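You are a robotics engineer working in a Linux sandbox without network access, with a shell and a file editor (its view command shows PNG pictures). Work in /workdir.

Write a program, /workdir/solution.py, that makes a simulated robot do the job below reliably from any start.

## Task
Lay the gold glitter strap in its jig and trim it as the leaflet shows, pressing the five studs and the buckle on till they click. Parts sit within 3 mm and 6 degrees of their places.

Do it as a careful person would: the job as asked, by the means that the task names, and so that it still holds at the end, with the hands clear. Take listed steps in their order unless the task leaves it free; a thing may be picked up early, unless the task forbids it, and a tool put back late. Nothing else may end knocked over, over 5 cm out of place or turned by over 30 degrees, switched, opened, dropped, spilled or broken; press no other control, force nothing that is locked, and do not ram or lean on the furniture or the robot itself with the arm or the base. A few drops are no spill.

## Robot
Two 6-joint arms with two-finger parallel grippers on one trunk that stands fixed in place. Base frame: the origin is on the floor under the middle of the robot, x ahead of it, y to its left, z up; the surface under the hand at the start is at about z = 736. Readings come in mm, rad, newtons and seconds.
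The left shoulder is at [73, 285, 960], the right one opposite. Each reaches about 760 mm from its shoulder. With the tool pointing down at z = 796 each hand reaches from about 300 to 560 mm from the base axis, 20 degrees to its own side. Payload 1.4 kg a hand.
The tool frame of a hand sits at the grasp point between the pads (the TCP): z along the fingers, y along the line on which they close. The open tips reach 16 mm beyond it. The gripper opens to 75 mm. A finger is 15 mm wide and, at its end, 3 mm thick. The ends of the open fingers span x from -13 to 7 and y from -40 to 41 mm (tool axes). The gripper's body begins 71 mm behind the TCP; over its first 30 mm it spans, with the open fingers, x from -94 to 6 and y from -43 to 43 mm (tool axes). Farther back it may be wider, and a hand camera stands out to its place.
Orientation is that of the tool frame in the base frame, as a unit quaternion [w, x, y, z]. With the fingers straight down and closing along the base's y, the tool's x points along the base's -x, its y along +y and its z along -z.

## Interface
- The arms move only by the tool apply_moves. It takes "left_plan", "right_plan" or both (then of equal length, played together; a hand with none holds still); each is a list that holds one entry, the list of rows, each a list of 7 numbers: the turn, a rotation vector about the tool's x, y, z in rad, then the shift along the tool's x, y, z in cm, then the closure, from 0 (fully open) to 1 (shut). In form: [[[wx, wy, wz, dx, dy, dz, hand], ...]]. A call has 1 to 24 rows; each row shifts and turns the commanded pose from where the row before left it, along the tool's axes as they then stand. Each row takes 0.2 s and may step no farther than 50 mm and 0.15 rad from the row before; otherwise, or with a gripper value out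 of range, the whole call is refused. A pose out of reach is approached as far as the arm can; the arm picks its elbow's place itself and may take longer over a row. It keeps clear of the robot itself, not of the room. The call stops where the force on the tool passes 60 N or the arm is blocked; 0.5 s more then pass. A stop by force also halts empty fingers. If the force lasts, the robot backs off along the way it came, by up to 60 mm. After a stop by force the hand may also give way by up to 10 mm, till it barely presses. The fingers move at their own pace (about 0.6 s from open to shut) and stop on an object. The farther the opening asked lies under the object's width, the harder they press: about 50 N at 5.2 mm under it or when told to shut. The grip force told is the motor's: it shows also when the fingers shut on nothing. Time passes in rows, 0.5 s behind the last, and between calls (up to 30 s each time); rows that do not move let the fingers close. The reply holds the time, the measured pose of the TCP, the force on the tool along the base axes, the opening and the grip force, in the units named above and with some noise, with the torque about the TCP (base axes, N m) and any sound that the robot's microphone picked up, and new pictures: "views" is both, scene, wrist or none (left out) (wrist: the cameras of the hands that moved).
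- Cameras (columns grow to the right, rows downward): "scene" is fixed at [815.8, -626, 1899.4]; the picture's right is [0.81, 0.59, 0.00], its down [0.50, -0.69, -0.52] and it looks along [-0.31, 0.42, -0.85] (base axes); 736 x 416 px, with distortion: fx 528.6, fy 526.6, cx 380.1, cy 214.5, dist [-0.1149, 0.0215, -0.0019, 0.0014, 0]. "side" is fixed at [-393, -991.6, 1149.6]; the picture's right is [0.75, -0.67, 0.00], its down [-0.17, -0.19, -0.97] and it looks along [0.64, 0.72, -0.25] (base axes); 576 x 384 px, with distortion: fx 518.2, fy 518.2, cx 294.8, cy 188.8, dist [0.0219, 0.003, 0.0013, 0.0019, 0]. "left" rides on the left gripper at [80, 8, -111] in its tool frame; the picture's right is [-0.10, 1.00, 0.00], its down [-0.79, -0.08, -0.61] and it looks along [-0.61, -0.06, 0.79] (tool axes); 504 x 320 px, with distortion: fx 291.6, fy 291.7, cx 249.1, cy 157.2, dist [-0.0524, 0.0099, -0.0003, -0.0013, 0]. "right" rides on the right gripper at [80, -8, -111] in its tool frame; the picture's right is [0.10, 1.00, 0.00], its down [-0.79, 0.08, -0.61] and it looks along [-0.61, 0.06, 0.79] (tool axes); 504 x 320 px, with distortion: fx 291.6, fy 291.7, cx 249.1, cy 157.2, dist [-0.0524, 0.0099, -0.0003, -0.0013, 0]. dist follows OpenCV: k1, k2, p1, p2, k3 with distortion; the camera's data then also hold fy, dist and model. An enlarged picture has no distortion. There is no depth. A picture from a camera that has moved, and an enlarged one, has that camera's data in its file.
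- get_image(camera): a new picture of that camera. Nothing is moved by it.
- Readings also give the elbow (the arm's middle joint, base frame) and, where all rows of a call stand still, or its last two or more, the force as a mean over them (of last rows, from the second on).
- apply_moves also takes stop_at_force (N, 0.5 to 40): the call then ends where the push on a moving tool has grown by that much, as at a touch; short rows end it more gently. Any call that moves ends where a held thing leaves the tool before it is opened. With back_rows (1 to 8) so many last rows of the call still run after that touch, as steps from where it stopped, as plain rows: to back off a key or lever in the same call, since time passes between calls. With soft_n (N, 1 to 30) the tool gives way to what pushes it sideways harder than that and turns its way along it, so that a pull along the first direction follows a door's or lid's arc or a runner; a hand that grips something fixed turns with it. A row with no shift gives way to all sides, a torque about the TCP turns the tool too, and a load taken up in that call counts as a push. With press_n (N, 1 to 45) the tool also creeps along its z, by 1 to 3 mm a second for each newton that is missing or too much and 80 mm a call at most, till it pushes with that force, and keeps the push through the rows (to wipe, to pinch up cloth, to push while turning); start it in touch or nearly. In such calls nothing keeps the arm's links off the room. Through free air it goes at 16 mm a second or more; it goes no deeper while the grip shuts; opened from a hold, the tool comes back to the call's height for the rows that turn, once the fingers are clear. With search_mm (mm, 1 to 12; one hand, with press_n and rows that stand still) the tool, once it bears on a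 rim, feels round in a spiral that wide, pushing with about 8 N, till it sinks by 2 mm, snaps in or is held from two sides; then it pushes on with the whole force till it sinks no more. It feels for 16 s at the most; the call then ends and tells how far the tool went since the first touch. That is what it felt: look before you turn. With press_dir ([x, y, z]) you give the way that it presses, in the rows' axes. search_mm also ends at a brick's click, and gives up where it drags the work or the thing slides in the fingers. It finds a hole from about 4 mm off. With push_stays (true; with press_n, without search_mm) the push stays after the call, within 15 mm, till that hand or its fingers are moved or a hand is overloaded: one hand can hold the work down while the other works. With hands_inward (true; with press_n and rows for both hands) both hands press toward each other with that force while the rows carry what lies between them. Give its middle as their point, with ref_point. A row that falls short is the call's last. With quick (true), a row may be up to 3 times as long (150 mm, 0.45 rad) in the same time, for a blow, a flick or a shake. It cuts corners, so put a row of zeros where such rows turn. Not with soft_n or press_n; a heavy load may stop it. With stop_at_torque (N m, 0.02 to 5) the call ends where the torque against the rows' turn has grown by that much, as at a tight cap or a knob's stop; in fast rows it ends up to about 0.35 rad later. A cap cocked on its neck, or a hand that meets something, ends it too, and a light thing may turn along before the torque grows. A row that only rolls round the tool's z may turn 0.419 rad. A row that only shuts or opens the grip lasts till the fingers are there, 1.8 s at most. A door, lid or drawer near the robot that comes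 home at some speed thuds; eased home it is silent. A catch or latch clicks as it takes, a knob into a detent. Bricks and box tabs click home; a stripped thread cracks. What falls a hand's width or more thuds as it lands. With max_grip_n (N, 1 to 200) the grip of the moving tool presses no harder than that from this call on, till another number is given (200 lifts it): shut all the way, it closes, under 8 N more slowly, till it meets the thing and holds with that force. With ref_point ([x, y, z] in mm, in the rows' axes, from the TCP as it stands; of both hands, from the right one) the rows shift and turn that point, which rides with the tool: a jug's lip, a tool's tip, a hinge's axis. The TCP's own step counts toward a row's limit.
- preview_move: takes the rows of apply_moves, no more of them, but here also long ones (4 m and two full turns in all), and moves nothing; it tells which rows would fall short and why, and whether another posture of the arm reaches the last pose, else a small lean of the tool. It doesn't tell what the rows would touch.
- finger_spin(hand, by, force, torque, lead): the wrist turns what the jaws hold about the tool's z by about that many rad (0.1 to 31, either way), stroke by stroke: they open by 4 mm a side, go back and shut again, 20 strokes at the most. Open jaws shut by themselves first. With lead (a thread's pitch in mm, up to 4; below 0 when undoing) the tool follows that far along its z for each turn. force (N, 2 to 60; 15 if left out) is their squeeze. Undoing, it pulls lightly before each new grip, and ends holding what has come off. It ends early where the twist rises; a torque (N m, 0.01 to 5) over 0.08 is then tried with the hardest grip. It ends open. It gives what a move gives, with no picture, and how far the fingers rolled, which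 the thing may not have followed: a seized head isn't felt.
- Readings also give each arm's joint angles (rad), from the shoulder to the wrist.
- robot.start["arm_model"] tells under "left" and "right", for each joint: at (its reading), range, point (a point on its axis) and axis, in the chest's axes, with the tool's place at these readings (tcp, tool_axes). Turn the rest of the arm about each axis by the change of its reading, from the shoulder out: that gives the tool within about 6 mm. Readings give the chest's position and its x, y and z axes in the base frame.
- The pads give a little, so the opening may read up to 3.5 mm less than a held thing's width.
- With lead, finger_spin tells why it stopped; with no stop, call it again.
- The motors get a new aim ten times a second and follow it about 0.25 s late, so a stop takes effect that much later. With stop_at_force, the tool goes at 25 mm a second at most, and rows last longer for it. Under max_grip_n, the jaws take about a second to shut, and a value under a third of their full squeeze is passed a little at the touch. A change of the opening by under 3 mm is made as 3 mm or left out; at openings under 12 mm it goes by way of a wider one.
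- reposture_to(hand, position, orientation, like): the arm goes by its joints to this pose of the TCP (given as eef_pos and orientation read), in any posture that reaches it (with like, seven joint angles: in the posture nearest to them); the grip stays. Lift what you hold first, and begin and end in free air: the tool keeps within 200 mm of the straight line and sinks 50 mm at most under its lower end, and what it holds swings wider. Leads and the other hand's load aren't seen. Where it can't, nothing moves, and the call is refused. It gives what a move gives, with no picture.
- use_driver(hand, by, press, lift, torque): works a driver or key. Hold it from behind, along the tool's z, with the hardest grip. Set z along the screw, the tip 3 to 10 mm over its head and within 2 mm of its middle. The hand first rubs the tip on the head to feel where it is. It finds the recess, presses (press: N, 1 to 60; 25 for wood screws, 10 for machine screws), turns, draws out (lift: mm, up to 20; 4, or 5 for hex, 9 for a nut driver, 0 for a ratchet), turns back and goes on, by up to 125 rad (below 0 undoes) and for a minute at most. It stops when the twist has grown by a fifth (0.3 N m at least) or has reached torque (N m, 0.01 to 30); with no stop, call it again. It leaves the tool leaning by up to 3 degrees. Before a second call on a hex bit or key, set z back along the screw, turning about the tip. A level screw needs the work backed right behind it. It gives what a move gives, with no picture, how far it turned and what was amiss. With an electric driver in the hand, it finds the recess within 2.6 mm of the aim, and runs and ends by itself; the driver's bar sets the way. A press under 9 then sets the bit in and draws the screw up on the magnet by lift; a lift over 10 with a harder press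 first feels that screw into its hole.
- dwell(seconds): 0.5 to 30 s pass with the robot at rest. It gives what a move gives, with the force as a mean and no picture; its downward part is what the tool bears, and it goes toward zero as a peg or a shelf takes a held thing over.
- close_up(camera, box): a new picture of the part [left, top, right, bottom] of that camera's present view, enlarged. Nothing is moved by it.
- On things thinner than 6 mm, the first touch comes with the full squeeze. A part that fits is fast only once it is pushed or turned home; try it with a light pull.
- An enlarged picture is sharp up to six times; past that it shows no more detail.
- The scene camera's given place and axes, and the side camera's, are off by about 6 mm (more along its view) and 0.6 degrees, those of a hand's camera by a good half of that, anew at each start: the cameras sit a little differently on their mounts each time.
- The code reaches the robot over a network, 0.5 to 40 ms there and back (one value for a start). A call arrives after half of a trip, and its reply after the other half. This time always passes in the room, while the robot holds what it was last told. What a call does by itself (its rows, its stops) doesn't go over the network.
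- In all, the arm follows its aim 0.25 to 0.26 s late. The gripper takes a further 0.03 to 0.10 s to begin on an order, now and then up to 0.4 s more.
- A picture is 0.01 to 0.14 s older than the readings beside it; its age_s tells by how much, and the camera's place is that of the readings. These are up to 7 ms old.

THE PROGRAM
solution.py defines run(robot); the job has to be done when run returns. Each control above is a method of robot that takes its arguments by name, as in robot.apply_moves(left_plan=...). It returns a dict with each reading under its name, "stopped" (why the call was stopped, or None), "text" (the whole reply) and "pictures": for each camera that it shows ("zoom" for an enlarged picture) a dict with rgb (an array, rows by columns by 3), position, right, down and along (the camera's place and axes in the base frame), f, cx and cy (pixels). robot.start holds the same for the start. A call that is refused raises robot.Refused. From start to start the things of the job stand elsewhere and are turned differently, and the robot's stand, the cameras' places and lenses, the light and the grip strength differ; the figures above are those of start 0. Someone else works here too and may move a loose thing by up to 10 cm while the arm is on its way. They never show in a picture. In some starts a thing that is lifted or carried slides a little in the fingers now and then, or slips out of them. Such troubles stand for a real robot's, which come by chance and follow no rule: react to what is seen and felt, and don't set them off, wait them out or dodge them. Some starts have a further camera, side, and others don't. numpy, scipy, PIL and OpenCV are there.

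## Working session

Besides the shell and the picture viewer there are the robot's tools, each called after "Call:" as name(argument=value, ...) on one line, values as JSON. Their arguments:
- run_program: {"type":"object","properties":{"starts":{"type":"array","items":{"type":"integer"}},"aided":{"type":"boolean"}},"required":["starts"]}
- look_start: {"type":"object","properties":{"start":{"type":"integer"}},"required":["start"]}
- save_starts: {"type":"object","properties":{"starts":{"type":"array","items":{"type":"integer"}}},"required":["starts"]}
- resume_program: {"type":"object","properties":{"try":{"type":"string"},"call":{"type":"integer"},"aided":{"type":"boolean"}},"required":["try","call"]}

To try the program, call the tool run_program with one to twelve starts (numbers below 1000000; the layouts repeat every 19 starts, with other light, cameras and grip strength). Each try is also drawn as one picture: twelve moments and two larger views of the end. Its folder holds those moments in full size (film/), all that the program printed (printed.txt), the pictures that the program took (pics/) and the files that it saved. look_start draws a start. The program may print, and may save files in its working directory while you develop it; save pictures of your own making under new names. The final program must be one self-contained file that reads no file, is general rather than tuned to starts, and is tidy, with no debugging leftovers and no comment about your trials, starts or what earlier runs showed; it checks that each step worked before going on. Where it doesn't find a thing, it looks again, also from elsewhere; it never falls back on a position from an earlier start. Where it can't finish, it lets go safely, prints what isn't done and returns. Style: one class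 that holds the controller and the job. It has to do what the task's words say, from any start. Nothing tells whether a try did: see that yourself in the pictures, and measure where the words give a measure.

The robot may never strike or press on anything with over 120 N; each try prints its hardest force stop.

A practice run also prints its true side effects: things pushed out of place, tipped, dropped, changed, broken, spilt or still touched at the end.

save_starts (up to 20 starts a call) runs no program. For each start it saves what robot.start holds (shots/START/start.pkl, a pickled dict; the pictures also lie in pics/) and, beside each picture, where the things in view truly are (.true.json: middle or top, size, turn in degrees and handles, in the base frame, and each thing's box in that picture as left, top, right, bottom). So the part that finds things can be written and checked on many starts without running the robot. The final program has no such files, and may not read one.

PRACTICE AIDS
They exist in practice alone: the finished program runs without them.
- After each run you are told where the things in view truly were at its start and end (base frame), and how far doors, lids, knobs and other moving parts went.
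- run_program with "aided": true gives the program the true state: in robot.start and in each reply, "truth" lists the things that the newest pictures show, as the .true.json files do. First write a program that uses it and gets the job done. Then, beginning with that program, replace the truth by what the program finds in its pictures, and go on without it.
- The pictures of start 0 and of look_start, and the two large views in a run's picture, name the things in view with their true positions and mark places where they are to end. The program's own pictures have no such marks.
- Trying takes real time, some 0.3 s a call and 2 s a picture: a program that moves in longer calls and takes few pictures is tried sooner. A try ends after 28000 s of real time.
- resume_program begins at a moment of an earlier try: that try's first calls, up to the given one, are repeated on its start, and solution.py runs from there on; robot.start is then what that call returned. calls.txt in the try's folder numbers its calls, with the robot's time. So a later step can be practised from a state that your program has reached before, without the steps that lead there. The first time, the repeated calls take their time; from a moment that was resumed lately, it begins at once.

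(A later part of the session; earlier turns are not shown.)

Call:
run_program(starts=[177,178,179,180,181,182,183,184,185,186,187,188])

```text
start 177: the program ran to its end; ended at 905 s after 664 calls; force stops 0; side effects: none; picture: runs/059_start177/film.png
truly, at the start (base frame, mm): glitter strap middle [570.0, 205.0, 753.0], turned 70.0 degrees; large petal ring middle [581.0, -10.0, 741.0], turned -144.0 degrees; small petal ring middle [349.0, -292.0, 741.0], turned -11.0 degrees; yellow bead stud middle [482.0, -359.0, 743.0], turned -4.0 degrees; teal jewel stud middle [540.0, -129.0, 743.0], turned -122.0 degrees; teal jewel stud middle [353.0, 25.0, 743.0], turned -81.0 degrees; red jewel stud middle [313.0, -367.0, 743.0], turned -27.0 degrees; red jewel stud middle [550.0, -258.0, 743.0], turned -102.0 degrees; trim buckle middle [556.0, -199.0, 741.0], turned -165.0 degrees
truly, at the end (base frame, mm): glitter strap middle [475.0, -109.0, 772.0], turned -99.0 degrees; large petal ring middle [473.0, -123.0, 768.0], turned 20.0 degrees; small petal ring middle [473.0, -123.0, 776.0], turned -11.0 degrees; yellow bead stud middle [473.0, -123.0, 786.0], turned 99.0 degrees; teal jewel stud middle [466.0, -163.0, 770.0], turned 47.0 degrees; teal jewel stud middle [479.0, -84.0, 770.0], turned 106.0 degrees; red jewel stud middle [483.0, -60.0, 770.0], turned 36.0 degrees; red jewel stud middle [462.0, -186.0, 770.0], turned 88.0 degrees; trim buckle middle [490.0, -22.0, 768.0], turned 81.0 degrees
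Done: the strap lies in its jig with all its trims on.

start 178: the program ran to its end; ended at 940 s after 649 calls; force stops 0; side effects: none; picture: runs/059_start178/film.png
truly, at the start (base frame, mm): glitter strap middle [457.0, 233.0, 761.0], turned -19.0 degrees; large petal ring middle [538.0, -11.0, 743.0], turned 109.0 degrees; small petal ring middle [322.0, -171.0, 743.0], turned -24.0 degrees; yellow bead stud middle [293.0, -107.0, 745.0], turned 155.0 degrees; teal jewel stud middle [365.0, -33.0, 745.0], turned 67.0 degrees; teal jewel stud middle [398.0, 59.0, 745.0], turned -58.0 degrees; red jewel stud middle [317.0, -308.0, 745.0], turned 34.0 degrees; red jewel stud middle [303.0, 49.0, 745.0], turned -58.0 degrees; trim buckle middle [399.0, -259.0, 743.0], turned -11.0 degrees; strap leaflet middle [723.0, 69.0, 881.0], turned -97.0 degrees
truly, at the end (base frame, mm): glitter strap middle [459.0, 45.0, 773.0], turned -95.0 degrees; large petal ring middle [458.0, 32.0, 769.0], turned 85.0 degrees; small petal ring middle [458.0, 32.0, 776.0], turned -65.0 degrees; yellow bead stud middle [458.0, 32.0, 786.0], turned -26.0 degrees; teal jewel stud middle [461.0, 69.0, 771.0], turned 117.0 degrees; teal jewel stud middle [455.0, -6.0, 771.0], turned 91.0 degrees; red jewel stud middle [463.0, 92.0, 771.0], turned -86.0 degrees; red jewel stud middle [453.0, -29.0, 771.0], turned -147.0 degrees; trim buckle middle [467.0, 128.0, 769.0], turned 85.0 degrees
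Done: the strap lies in its jig with all its trims on.

start 179: the program ran to its end; ended at 699 s after 508 calls; force stops 0; side effects: none; picture: runs/059_start179/film.png
truly, at the start (base frame, mm): glitter strap middle [391.0, 174.0, 768.0], turned -60.0 degrees; large petal ring middle [229.0, -218.0, 752.0], turned -103.0 degrees; small petal ring middle [233.0, -139.0, 752.0], turned 78.0 degrees; yellow bead stud middle [250.0, -51.0, 754.0], turned -96.0 degrees; teal jewel stud middle [257.0, -354.0, 754.0], turned 145.0 degrees; teal jewel stud middle [410.0, -139.0, 754.0], turned -151.0 degrees; red jewel stud middle [284.0, -223.0, 754.0], turned -122.0 degrees; red jewel stud middle [427.0, -97.0, 754.0], turned 15.0 degrees; trim buckle middle [341.0, -239.0, 752.0], turned -79.0 degrees; strap leaflet middle [614.0, -28.0, 887.0], turned -99.0 degrees
truly, at the end (base frame, mm): glitter strap middle [360.0, -24.0, 783.0], turned -97.0 degrees; large petal ring middle [358.0, -39.0, 778.0], turned 84.0 degrees; small petal ring middle [358.0, -39.0, 786.0], turned 114.0 degrees; yellow bead stud middle [358.0, -38.0, 797.0], turned 174.0 degrees; teal jewel stud middle [363.0, 1.0, 781.0], turned -26.0 degrees; teal jewel stud middle [354.0, -78.0, 781.0], turned 149.0 degrees; red jewel stud middle [366.0, 25.0, 781.0], turned -71.0 degrees; red jewel stud middle [351.0, -101.0, 781.0], turned 177.0 degrees; trim buckle middle [370.0, 62.0, 779.0], turned -97.0 degrees
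Done: the strap lies in its jig with all its trims on.

start 180: the program ran to its end; ended at 916 s after 625 calls; force stops 0; side effects: none; picture: runs/059_start180/film.png
truly, at the start (base frame, mm): glitter strap middle [356.0, 207.0, 757.0], turned 91.0 degrees; large petal ring middle [397.0, -76.0, 744.0], turned 38.0 degrees; small petal ring middle [495.0, -156.0, 744.0], turned 29.0 degrees; yellow bead stud middle [289.0, 159.0, 746.0], turned -141.0 degrees; teal jewel stud middle [323.0, -181.0, 746.0], turned -60.0 degrees; teal jewel stud middle [499.0, 303.0, 746.0], turned 113.0 degrees; red jewel stud middle [551.0, -71.0, 746.0], turned 142.0 degrees; red jewel stud middle [486.0, -105.0, 746.0], turned -174.0 degrees; trim buckle middle [390.0, 87.0, 744.0], turned 70.0 degrees; strap leaflet middle [664.0, 272.0, 878.0], turned -79.0 degrees
truly, at the end (base frame, mm): glitter strap middle [447.0, 197.0, 775.0], turned -83.0 degrees; large petal ring middle [448.0, 182.0, 770.0], turned -143.0 degrees; small petal ring middle [448.0, 183.0, 778.0], turned 66.0 degrees; yellow bead stud middle [448.0, 183.0, 789.0], turned -61.0 degrees; teal jewel stud middle [443.0, 221.0, 773.0], turned -41.0 degrees; teal jewel stud middle [453.0, 144.0, 773.0], turned -31.0 degrees; red jewel stud middle [440.0, 245.0, 773.0], turned 41.0 degrees; red jewel stud middle [456.0, 121.0, 773.0], turned 128.0 degrees; trim buckle middle [436.0, 282.0, 770.0], turned 98.0 degrees
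Done: the strap lies in its jig with all its trims on.

start 181: the program ran to its end; ended at 747 s after 551 calls; force stops 0; side effects: none; picture: runs/059_start181/film.png
truly, at the start (base frame, mm): glitter strap middle [322.0, 225.0, 768.0], turned -142.0 degrees; large petal ring middle [278.0, -56.0, 747.0], turned 115.0 degrees; small petal ring middle [251.0, -165.0, 747.0], turned -94.0 degrees; yellow bead stud middle [370.0, -302.0, 749.0], turned 40.0 degrees; teal jewel stud middle [460.0, -111.0, 749.0], turned 155.0 degrees; teal jewel stud middle [559.0, -287.0, 749.0], turned -100.0 degrees; red jewel stud middle [362.0, -209.0, 749.0], turned 143.0 degrees; red jewel stud middle [444.0, -157.0, 749.0], turned 158.0 degrees; trim buckle middle [277.0, 183.0, 747.0], turned -44.0 degrees; strap leaflet middle [616.0, 57.0, 882.0], turned -92.0 degrees
truly, at the end (base frame, mm): glitter strap middle [379.0, 32.0, 779.0], turned -84.0 degrees; large petal ring middle [381.0, 18.0, 774.0], turned 155.0 degrees; small petal ring middle [380.0, 18.0, 783.0], turned -173.0 degrees; yellow bead stud middle [380.0, 18.0, 794.0], turned -62.0 degrees; teal jewel stud middle [384.0, -23.0, 777.0], turned 34.0 degrees; teal jewel stud middle [376.0, 59.0, 777.0], turned -79.0 degrees; red jewel stud middle [374.0, 83.0, 777.0], turned -126.0 degrees; red jewel stud middle [387.0, -48.0, 777.0], turned 51.0 degrees; trim buckle middle [370.0, 122.0, 775.0], turned -84.0 degrees
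Done: the strap lies in its jig with all its trims on.

start 182: the program ran to its end; ended at 833 s after 588 calls; force stops 0; side effects: none; picture: runs/059_start182/film.png
truly, at the start (base frame, mm): glitter strap middle [270.0, 237.0, 770.0], turned 136.0 degrees; large petal ring middle [455.0, 119.0, 748.0], turned -151.0 degrees; small petal ring middle [307.0, -295.0, 748.0], turned 176.0 degrees; yellow bead stud middle [438.0, -170.0, 750.0], turned 165.0 degrees; teal jewel stud middle [327.0, 21.0, 750.0], turned 133.0 degrees; teal jewel stud middle [507.0, -55.0, 750.0], turned -87.0 degrees; red jewel stud middle [282.0, -75.0, 750.0], turned 148.0 degrees; red jewel stud middle [340.0, -165.0, 750.0], turned -134.0 degrees; trim buckle middle [456.0, -57.0, 748.0], turned 144.0 degrees; strap leaflet middle [652.0, -49.0, 886.0], turned -88.0 degrees
truly, at the end (base frame, mm): glitter strap middle [387.0, -22.0, 780.0], turned -88.0 degrees; large petal ring middle [388.0, -35.0, 775.0], turned -147.0 degrees; small petal ring middle [388.0, -35.0, 783.0], turned 123.0 degrees; yellow bead stud middle [388.0, -36.0, 794.0], turned 47.0 degrees; teal jewel stud middle [389.0, -76.0, 777.0], turned -78.0 degrees; teal jewel stud middle [387.0, 4.0, 777.0], turned 52.0 degrees; red jewel stud middle [386.0, 28.0, 777.0], turned -43.0 degrees; red jewel stud middle [390.0, -100.0, 777.0], turned 127.0 degrees; trim buckle middle [385.0, 66.0, 775.0], turned 92.0 degrees
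Done: the strap lies in its jig with all its trims on.

start 183: the program ran to its end; ended at 896 s after 625 calls; force stops 0; side effects: none; picture: runs/059_start183/film.png
truly, at the start (base frame, mm): glitter strap middle [423.0, -14.0, 744.0], turned -67.0 degrees; large petal ring middle [577.0, 30.0, 734.0], turned -129.0 degrees; small petal ring middle [554.0, -155.0, 734.0], turned 150.0 degrees; yellow bead stud middle [594.0, -62.0, 737.0], turned -154.0 degrees; teal jewel stud middle [332.0, -14.0, 737.0], turned -127.0 degrees; teal jewel stud middle [337.0, -61.0, 737.0], turned 126.0 degrees; red jewel stud middle [434.0, 124.0, 737.0], turned 138.0 degrees; red jewel stud middle [449.0, 4.0, 737.0], turned -43.0 degrees; trim buckle middle [552.0, 175.0, 734.0], turned 83.0 degrees
truly, at the end (base frame, mm): glitter strap middle [490.0, 90.0, 765.0], turned -79.0 degrees; large petal ring middle [493.0, 77.0, 760.0], turned 160.0 degrees; small petal ring middle [493.0, 77.0, 768.0], turned -170.0 degrees; yellow bead stud middle [492.0, 76.0, 778.0], turned 45.0 degrees; teal jewel stud middle [485.0, 113.0, 762.0], turned -129.0 degrees; teal jewel stud middle [500.0, 39.0, 762.0], turned 15.0 degrees; red jewel stud middle [480.0, 136.0, 762.0], turned -152.0 degrees; red jewel stud middle [504.0, 17.0, 762.0], turned -111.0 degrees; trim buckle middle [473.0, 171.0, 760.0], turned -79.0 degrees
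Done: the strap lies in its jig with all its trims on.

start 184: the program ran to its end; ended at 739 s after 545 calls; force stops 0; side effects: none; picture: runs/059_start184/film.png
truly, at the start (base frame, mm): glitter strap middle [443.0, 235.0, 771.0], turned -175.0 degrees; large petal ring middle [341.0, -155.0, 747.0], turned 98.0 degrees; small petal ring middle [337.0, -286.0, 747.0], turned 90.0 degrees; yellow bead stud middle [316.0, -13.0, 749.0], turned 118.0 degrees; teal jewel stud middle [385.0, -331.0, 749.0], turned 16.0 degrees; teal jewel stud middle [453.0, -139.0, 749.0], turned 102.0 degrees; red jewel stud middle [451.0, -37.0, 749.0], turned 99.0 degrees; red jewel stud middle [515.0, -414.0, 749.0], turned -123.0 degrees; trim buckle middle [350.0, -222.0, 747.0], turned 5.0 degrees; strap leaflet middle [640.0, -57.0, 873.0], turned -94.0 degrees
truly, at the end (base frame, mm): glitter strap middle [391.0, -42.0, 777.0], turned -86.0 degrees; large petal ring middle [392.0, -55.0, 772.0], turned 35.0 degrees; small petal ring middle [392.0, -55.0, 780.0], turned -176.0 degrees; yellow bead stud middle [392.0, -55.0, 790.0], turned -21.0 degrees; teal jewel stud middle [389.0, -18.0, 775.0], turned 50.0 degrees; teal jewel stud middle [395.0, -92.0, 775.0], turned 62.0 degrees; red jewel stud middle [397.0, -114.0, 775.0], turned 101.0 degrees; red jewel stud middle [387.0, 5.0, 775.0], turned 149.0 degrees; trim buckle middle [385.0, 40.0, 772.0], turned 95.0 degrees
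Done: the strap lies in its jig with all its trims on.

start 185: the program ran to its end; ended at 892 s after 619 calls; force stops 0; side effects: none; picture: runs/059_start185/film.png
truly, at the start (base frame, mm): glitter strap middle [501.0, 340.0, 743.0], turned 29.0 degrees; large petal ring middle [356.0, -321.0, 734.0], turned -18.0 degrees; small petal ring middle [361.0, -237.0, 734.0], turned -68.0 degrees; yellow bead stud middle [554.0, -97.0, 736.0], turned -49.0 degrees; teal jewel stud middle [589.0, -99.0, 736.0], turned 113.0 degrees; teal jewel stud middle [468.0, -211.0, 736.0], turned 132.0 degrees; red jewel stud middle [404.0, 150.0, 736.0], turned -162.0 degrees; red jewel stud middle [587.0, -194.0, 736.0], turned -104.0 degrees; trim buckle middle [342.0, -159.0, 734.0], turned 124.0 degrees
truly, at the end (base frame, mm): glitter strap middle [505.0, 7.0, 763.0], turned -96.0 degrees; large petal ring middle [504.0, -7.0, 759.0], turned -156.0 degrees; small petal ring middle [503.0, -6.0, 766.0], turned -6.0 degrees; yellow bead stud middle [504.0, -6.0, 776.0], turned 176.0 degrees; teal jewel stud middle [508.0, 30.0, 761.0], turned -39.0 degrees; teal jewel stud middle [500.0, -43.0, 761.0], turned 139.0 degrees; red jewel stud middle [510.0, 53.0, 761.0], turned 27.0 degrees; red jewel stud middle [497.0, -65.0, 761.0], turned 58.0 degrees; trim buckle middle [514.0, 88.0, 759.0], turned -96.0 degrees
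Done: the strap lies in its jig with all its trims on.

start 186: the program ran to its end; ended at 923 s after 661 calls; force stops 0; side effects: none; picture: runs/059_start186/film.png
truly, at the start (base frame, mm): glitter strap middle [309.0, 80.0, 761.0], turned -40.0 degrees; large petal ring middle [545.0, -160.0, 740.0], turned -138.0 degrees; small petal ring middle [382.0, -157.0, 740.0], turned 126.0 degrees; yellow bead stud middle [315.0, 57.0, 743.0], turned -46.0 degrees; teal jewel stud middle [480.0, -125.0, 743.0], turned -148.0 degrees; teal jewel stud middle [475.0, -207.0, 743.0], turned 4.0 degrees; red jewel stud middle [570.0, -63.0, 743.0], turned 126.0 degrees; red jewel stud middle [454.0, -252.0, 743.0], turned 16.0 degrees; trim buckle middle [479.0, 124.0, 740.0], turned -147.0 degrees; strap leaflet middle [561.0, 283.0, 860.0], turned -54.0 degrees
truly, at the end (base frame, mm): glitter strap middle [403.0, 95.0, 774.0], turned -57.0 degrees; large petal ring middle [412.0, 83.0, 769.0], turned -117.0 degrees; small petal ring middle [411.0, 82.0, 778.0], turned 153.0 degrees; yellow bead stud middle [412.0, 82.0, 789.0], turned -76.0 degrees; teal jewel stud middle [435.0, 46.0, 772.0], turned -158.0 degrees; teal jewel stud middle [388.0, 119.0, 772.0], turned 112.0 degrees; red jewel stud middle [449.0, 24.0, 772.0], turned -86.0 degrees; red jewel stud middle [374.0, 140.0, 772.0], turned -84.0 degrees; trim buckle middle [352.0, 175.0, 769.0], turned -57.0 degrees
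Done: the strap lies in its jig with all its trims on.

start 187: the program ran to its end; ended at 798 s after 588 calls; force stops 0; side effects: none; picture: runs/059_start187/film.png
truly, at the start (base frame, mm): glitter strap middle [543.0, 146.0, 767.0], turned 99.0 degrees; large petal ring middle [475.0, -358.0, 742.0], turned -74.0 degrees; small petal ring middle [286.0, -412.0, 742.0], turned -136.0 degrees; yellow bead stud middle [332.0, -39.0, 744.0], turned 19.0 degrees; teal jewel stud middle [390.0, -104.0, 744.0], turned -36.0 degrees; teal jewel stud middle [424.0, -173.0, 744.0], turned 132.0 degrees; red jewel stud middle [551.0, -418.0, 744.0], turned -20.0 degrees; red jewel stud middle [587.0, -334.0, 744.0], turned -15.0 degrees; trim buckle middle [333.0, -272.0, 742.0], turned -171.0 degrees; strap leaflet middle [700.0, -50.0, 868.0], turned -91.0 degrees
truly, at the end (base frame, mm): glitter strap middle [475.0, -85.0, 771.0], turned -93.0 degrees; large petal ring middle [475.0, -98.0, 767.0], turned -153.0 degrees; small petal ring middle [474.0, -98.0, 774.0], turned 57.0 degrees; yellow bead stud middle [474.0, -99.0, 784.0], turned -20.0 degrees; teal jewel stud middle [476.0, -62.0, 769.0], turned -54.0 degrees; teal jewel stud middle [472.0, -136.0, 769.0], turned 135.0 degrees; red jewel stud middle [471.0, -158.0, 769.0], turned 170.0 degrees; red jewel stud middle [477.0, -39.0, 769.0], turned 95.0 degrees; trim buckle middle [479.0, -4.0, 767.0], turned 87.0 degrees
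Trouble with the large white ring: the large white ring isn't under the fingers
Done: the strap lies in its jig with all its trims on.

start 188: the program ran to its end; ended at 1046 s after 749 calls; force stops 0; side effects: none; picture: runs/059_start188/film.png
truly, at the start (base frame, mm): glitter strap middle [461.0, 294.0, 762.0], turned -172.0 degrees; large petal ring middle [494.0, -121.0, 740.0], turned -167.0 degrees; small petal ring middle [548.0, 139.0, 740.0], turned -7.0 degrees; yellow bead stud middle [641.0, -123.0, 743.0], turned 166.0 degrees; teal jewel stud middle [369.0, 51.0, 743.0], turned -159.0 degrees; teal jewel stud middle [494.0, -236.0, 743.0], turned -157.0 degrees; red jewel stud middle [543.0, 8.0, 743.0], turned 48.0 degrees; red jewel stud middle [396.0, -180.0, 743.0], turned -119.0 degrees; trim buckle middle [612.0, -76.0, 740.0], turned -103.0 degrees; strap leaflet middle [726.0, 191.0, 879.0], turned -88.0 degrees
truly, at the end (base frame, mm): glitter strap middle [476.0, 91.0, 772.0], turned -90.0 degrees; large petal ring middle [477.0, 77.0, 767.0], turned 31.0 degrees; small petal ring middle [476.0, 77.0, 775.0], turned 1.0 degrees; yellow bead stud middle [476.0, 77.0, 786.0], turned -55.0 degrees; teal jewel stud middle [476.0, 117.0, 770.0], turned -158.0 degrees; teal jewel stud middle [477.0, 36.0, 770.0], turned -26.0 degrees; red jewel stud middle [477.0, 12.0, 770.0], turned -11.0 degrees; red jewel stud middle [476.0, 141.0, 770.0], turned -38.0 degrees; trim buckle middle [476.0, 179.0, 767.0], turned -90.0 degrees
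Trouble with the second teal stud: the arm can't follow its path
Trouble with the second red stud: the arm can't follow its path
Done: the strap lies in its jig with all its trims on.
```

View /workdir/runs/059_start188/film.png

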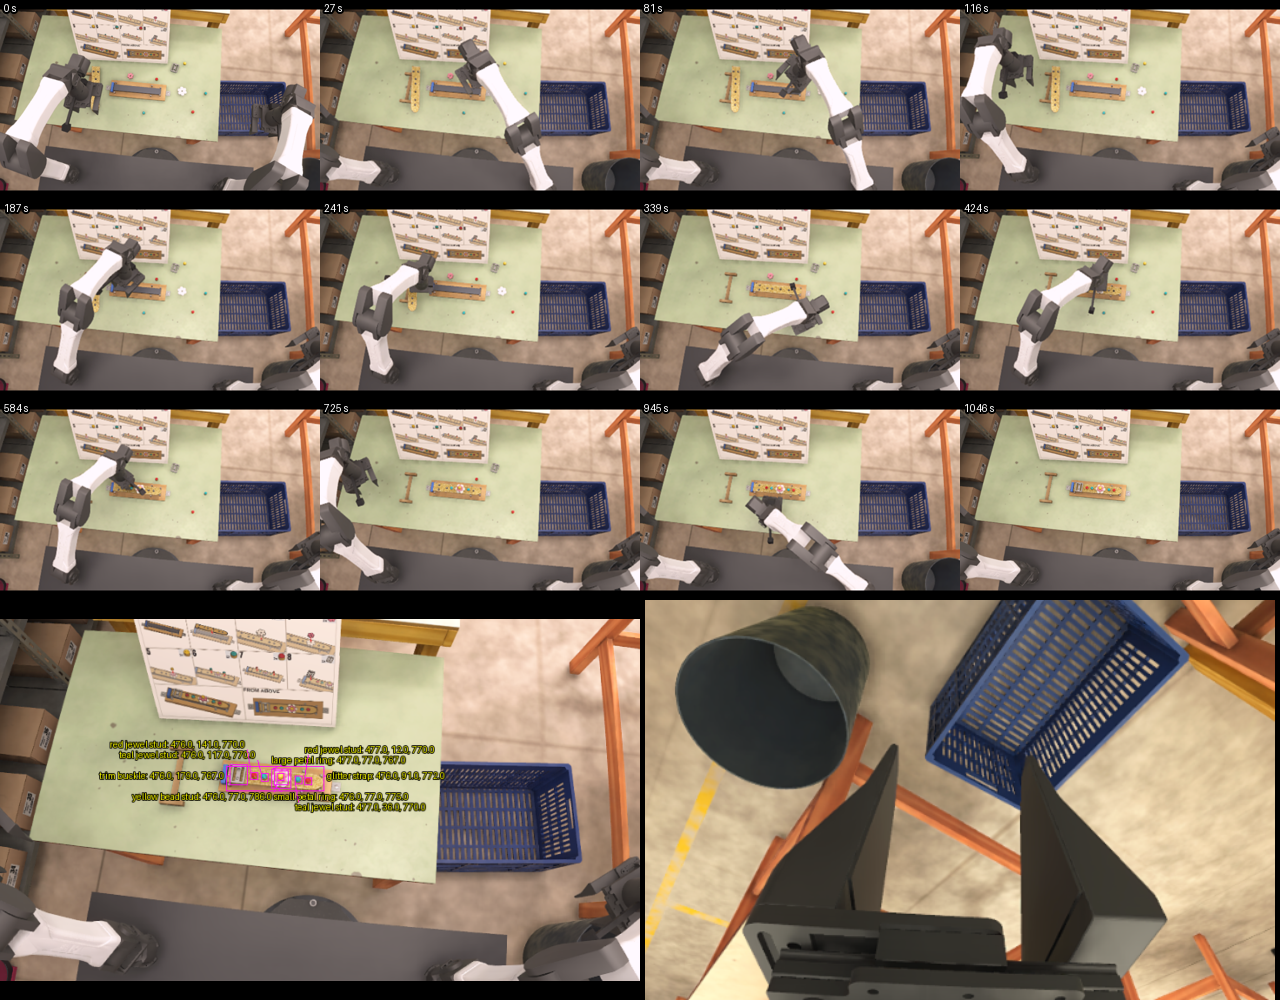

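```bash
cd /workdir && cmp solution.py runs/059_start188/solution.py && cmp solution.py bak/final3.py && echo same && grep -c "^class " solution.py && grep -n "print(" solution.py
```

```text
same
1
1585:                print(f"Trouble with the {part.name}: {trouble}")
1605:            print("Done: the strap lies in its jig with all its trims on.")
1607:            print(f"Stopped: {trouble}. Not done:", ", ".join(part.name for part in self.parts if not part.checked))
```

```bash
cd /workdir && ls runs | sed 's/_start.*//' | uniq -c | head -14; for d in runs/00[0-9]_* runs/010_*; do echo "$d lines=$(wc -l < $d/solution.py) calls=$(wc -l < $d/calls.txt) truth=$(grep -c truth $d/solution.py)"; done; head -20 $(ls -d runs/* | head -1)/solution.py
```

```text
      1 002
      1 004
      1 005
      5 006
      3 007
      1 008
      1 009
      1 010
     10 011
      9 012
      1 013
      1 014
      1 015
      1 016
runs/002_start3 lines=19 calls=11 truth=0
runs/004_start6 lines=106 calls=91 truth=0
runs/005_start6 lines=110 calls=35 truth=0
runs/006_start1 lines=101 calls=22 truth=1
runs/006_start12 lines=101 calls=22 truth=1
runs/006_start14 lines=101 calls=22 truth=1
runs/006_start6 lines=101 calls=22 truth=1
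runs/006_start9 lines=101 calls=22 truth=1
runs/007_start12 lines=445 calls=172 truth=3
runs/007_start4 lines=445 calls=172 truth=3
runs/007_start6 lines=445 calls=217 truth=3
runs/008_start6 lines=431 calls= truth=2
runs/009_start6 lines=431 calls=64 truth=2
runs/010_start6 lines=431 calls=85 truth=2
from PIL import Image
def run(robot):
    def z(cam, box, name):
        r=robot.close_up(camera=cam, box=box)
        p=r['pictures']['zoom']
        print(name, {k:(v if k!='rgb' else v.shape) for k,v in p.items()}, r.get('time_s'), r['text'])
        Image.fromarray(p['rgb']).save(name+'.png')
    z('scene',[285,0,545,165],'leaf')
    z('scene',[290,15,415,62],'leaf12')
    z('scene',[400,20,535,72],'leaf34')
    z('scene',[290,55,410,112],'leaf56')
    z('scene',[395,65,525,125],'leaf78')
    z('scene',[290,95,410,150],'leaf9')
    z('scene',[395,105,515,165],'leaf10')
    z('scene',[295,170,455,250],'jig')
    z('scene',[180,160,300,240],'strap')
    r=robot.dwell(seconds=1)
    print(r['text'])
    z('scene',[180,160,300,240],'strap2')bash: runs/008_start6/calls.txt: No such file or directory
```

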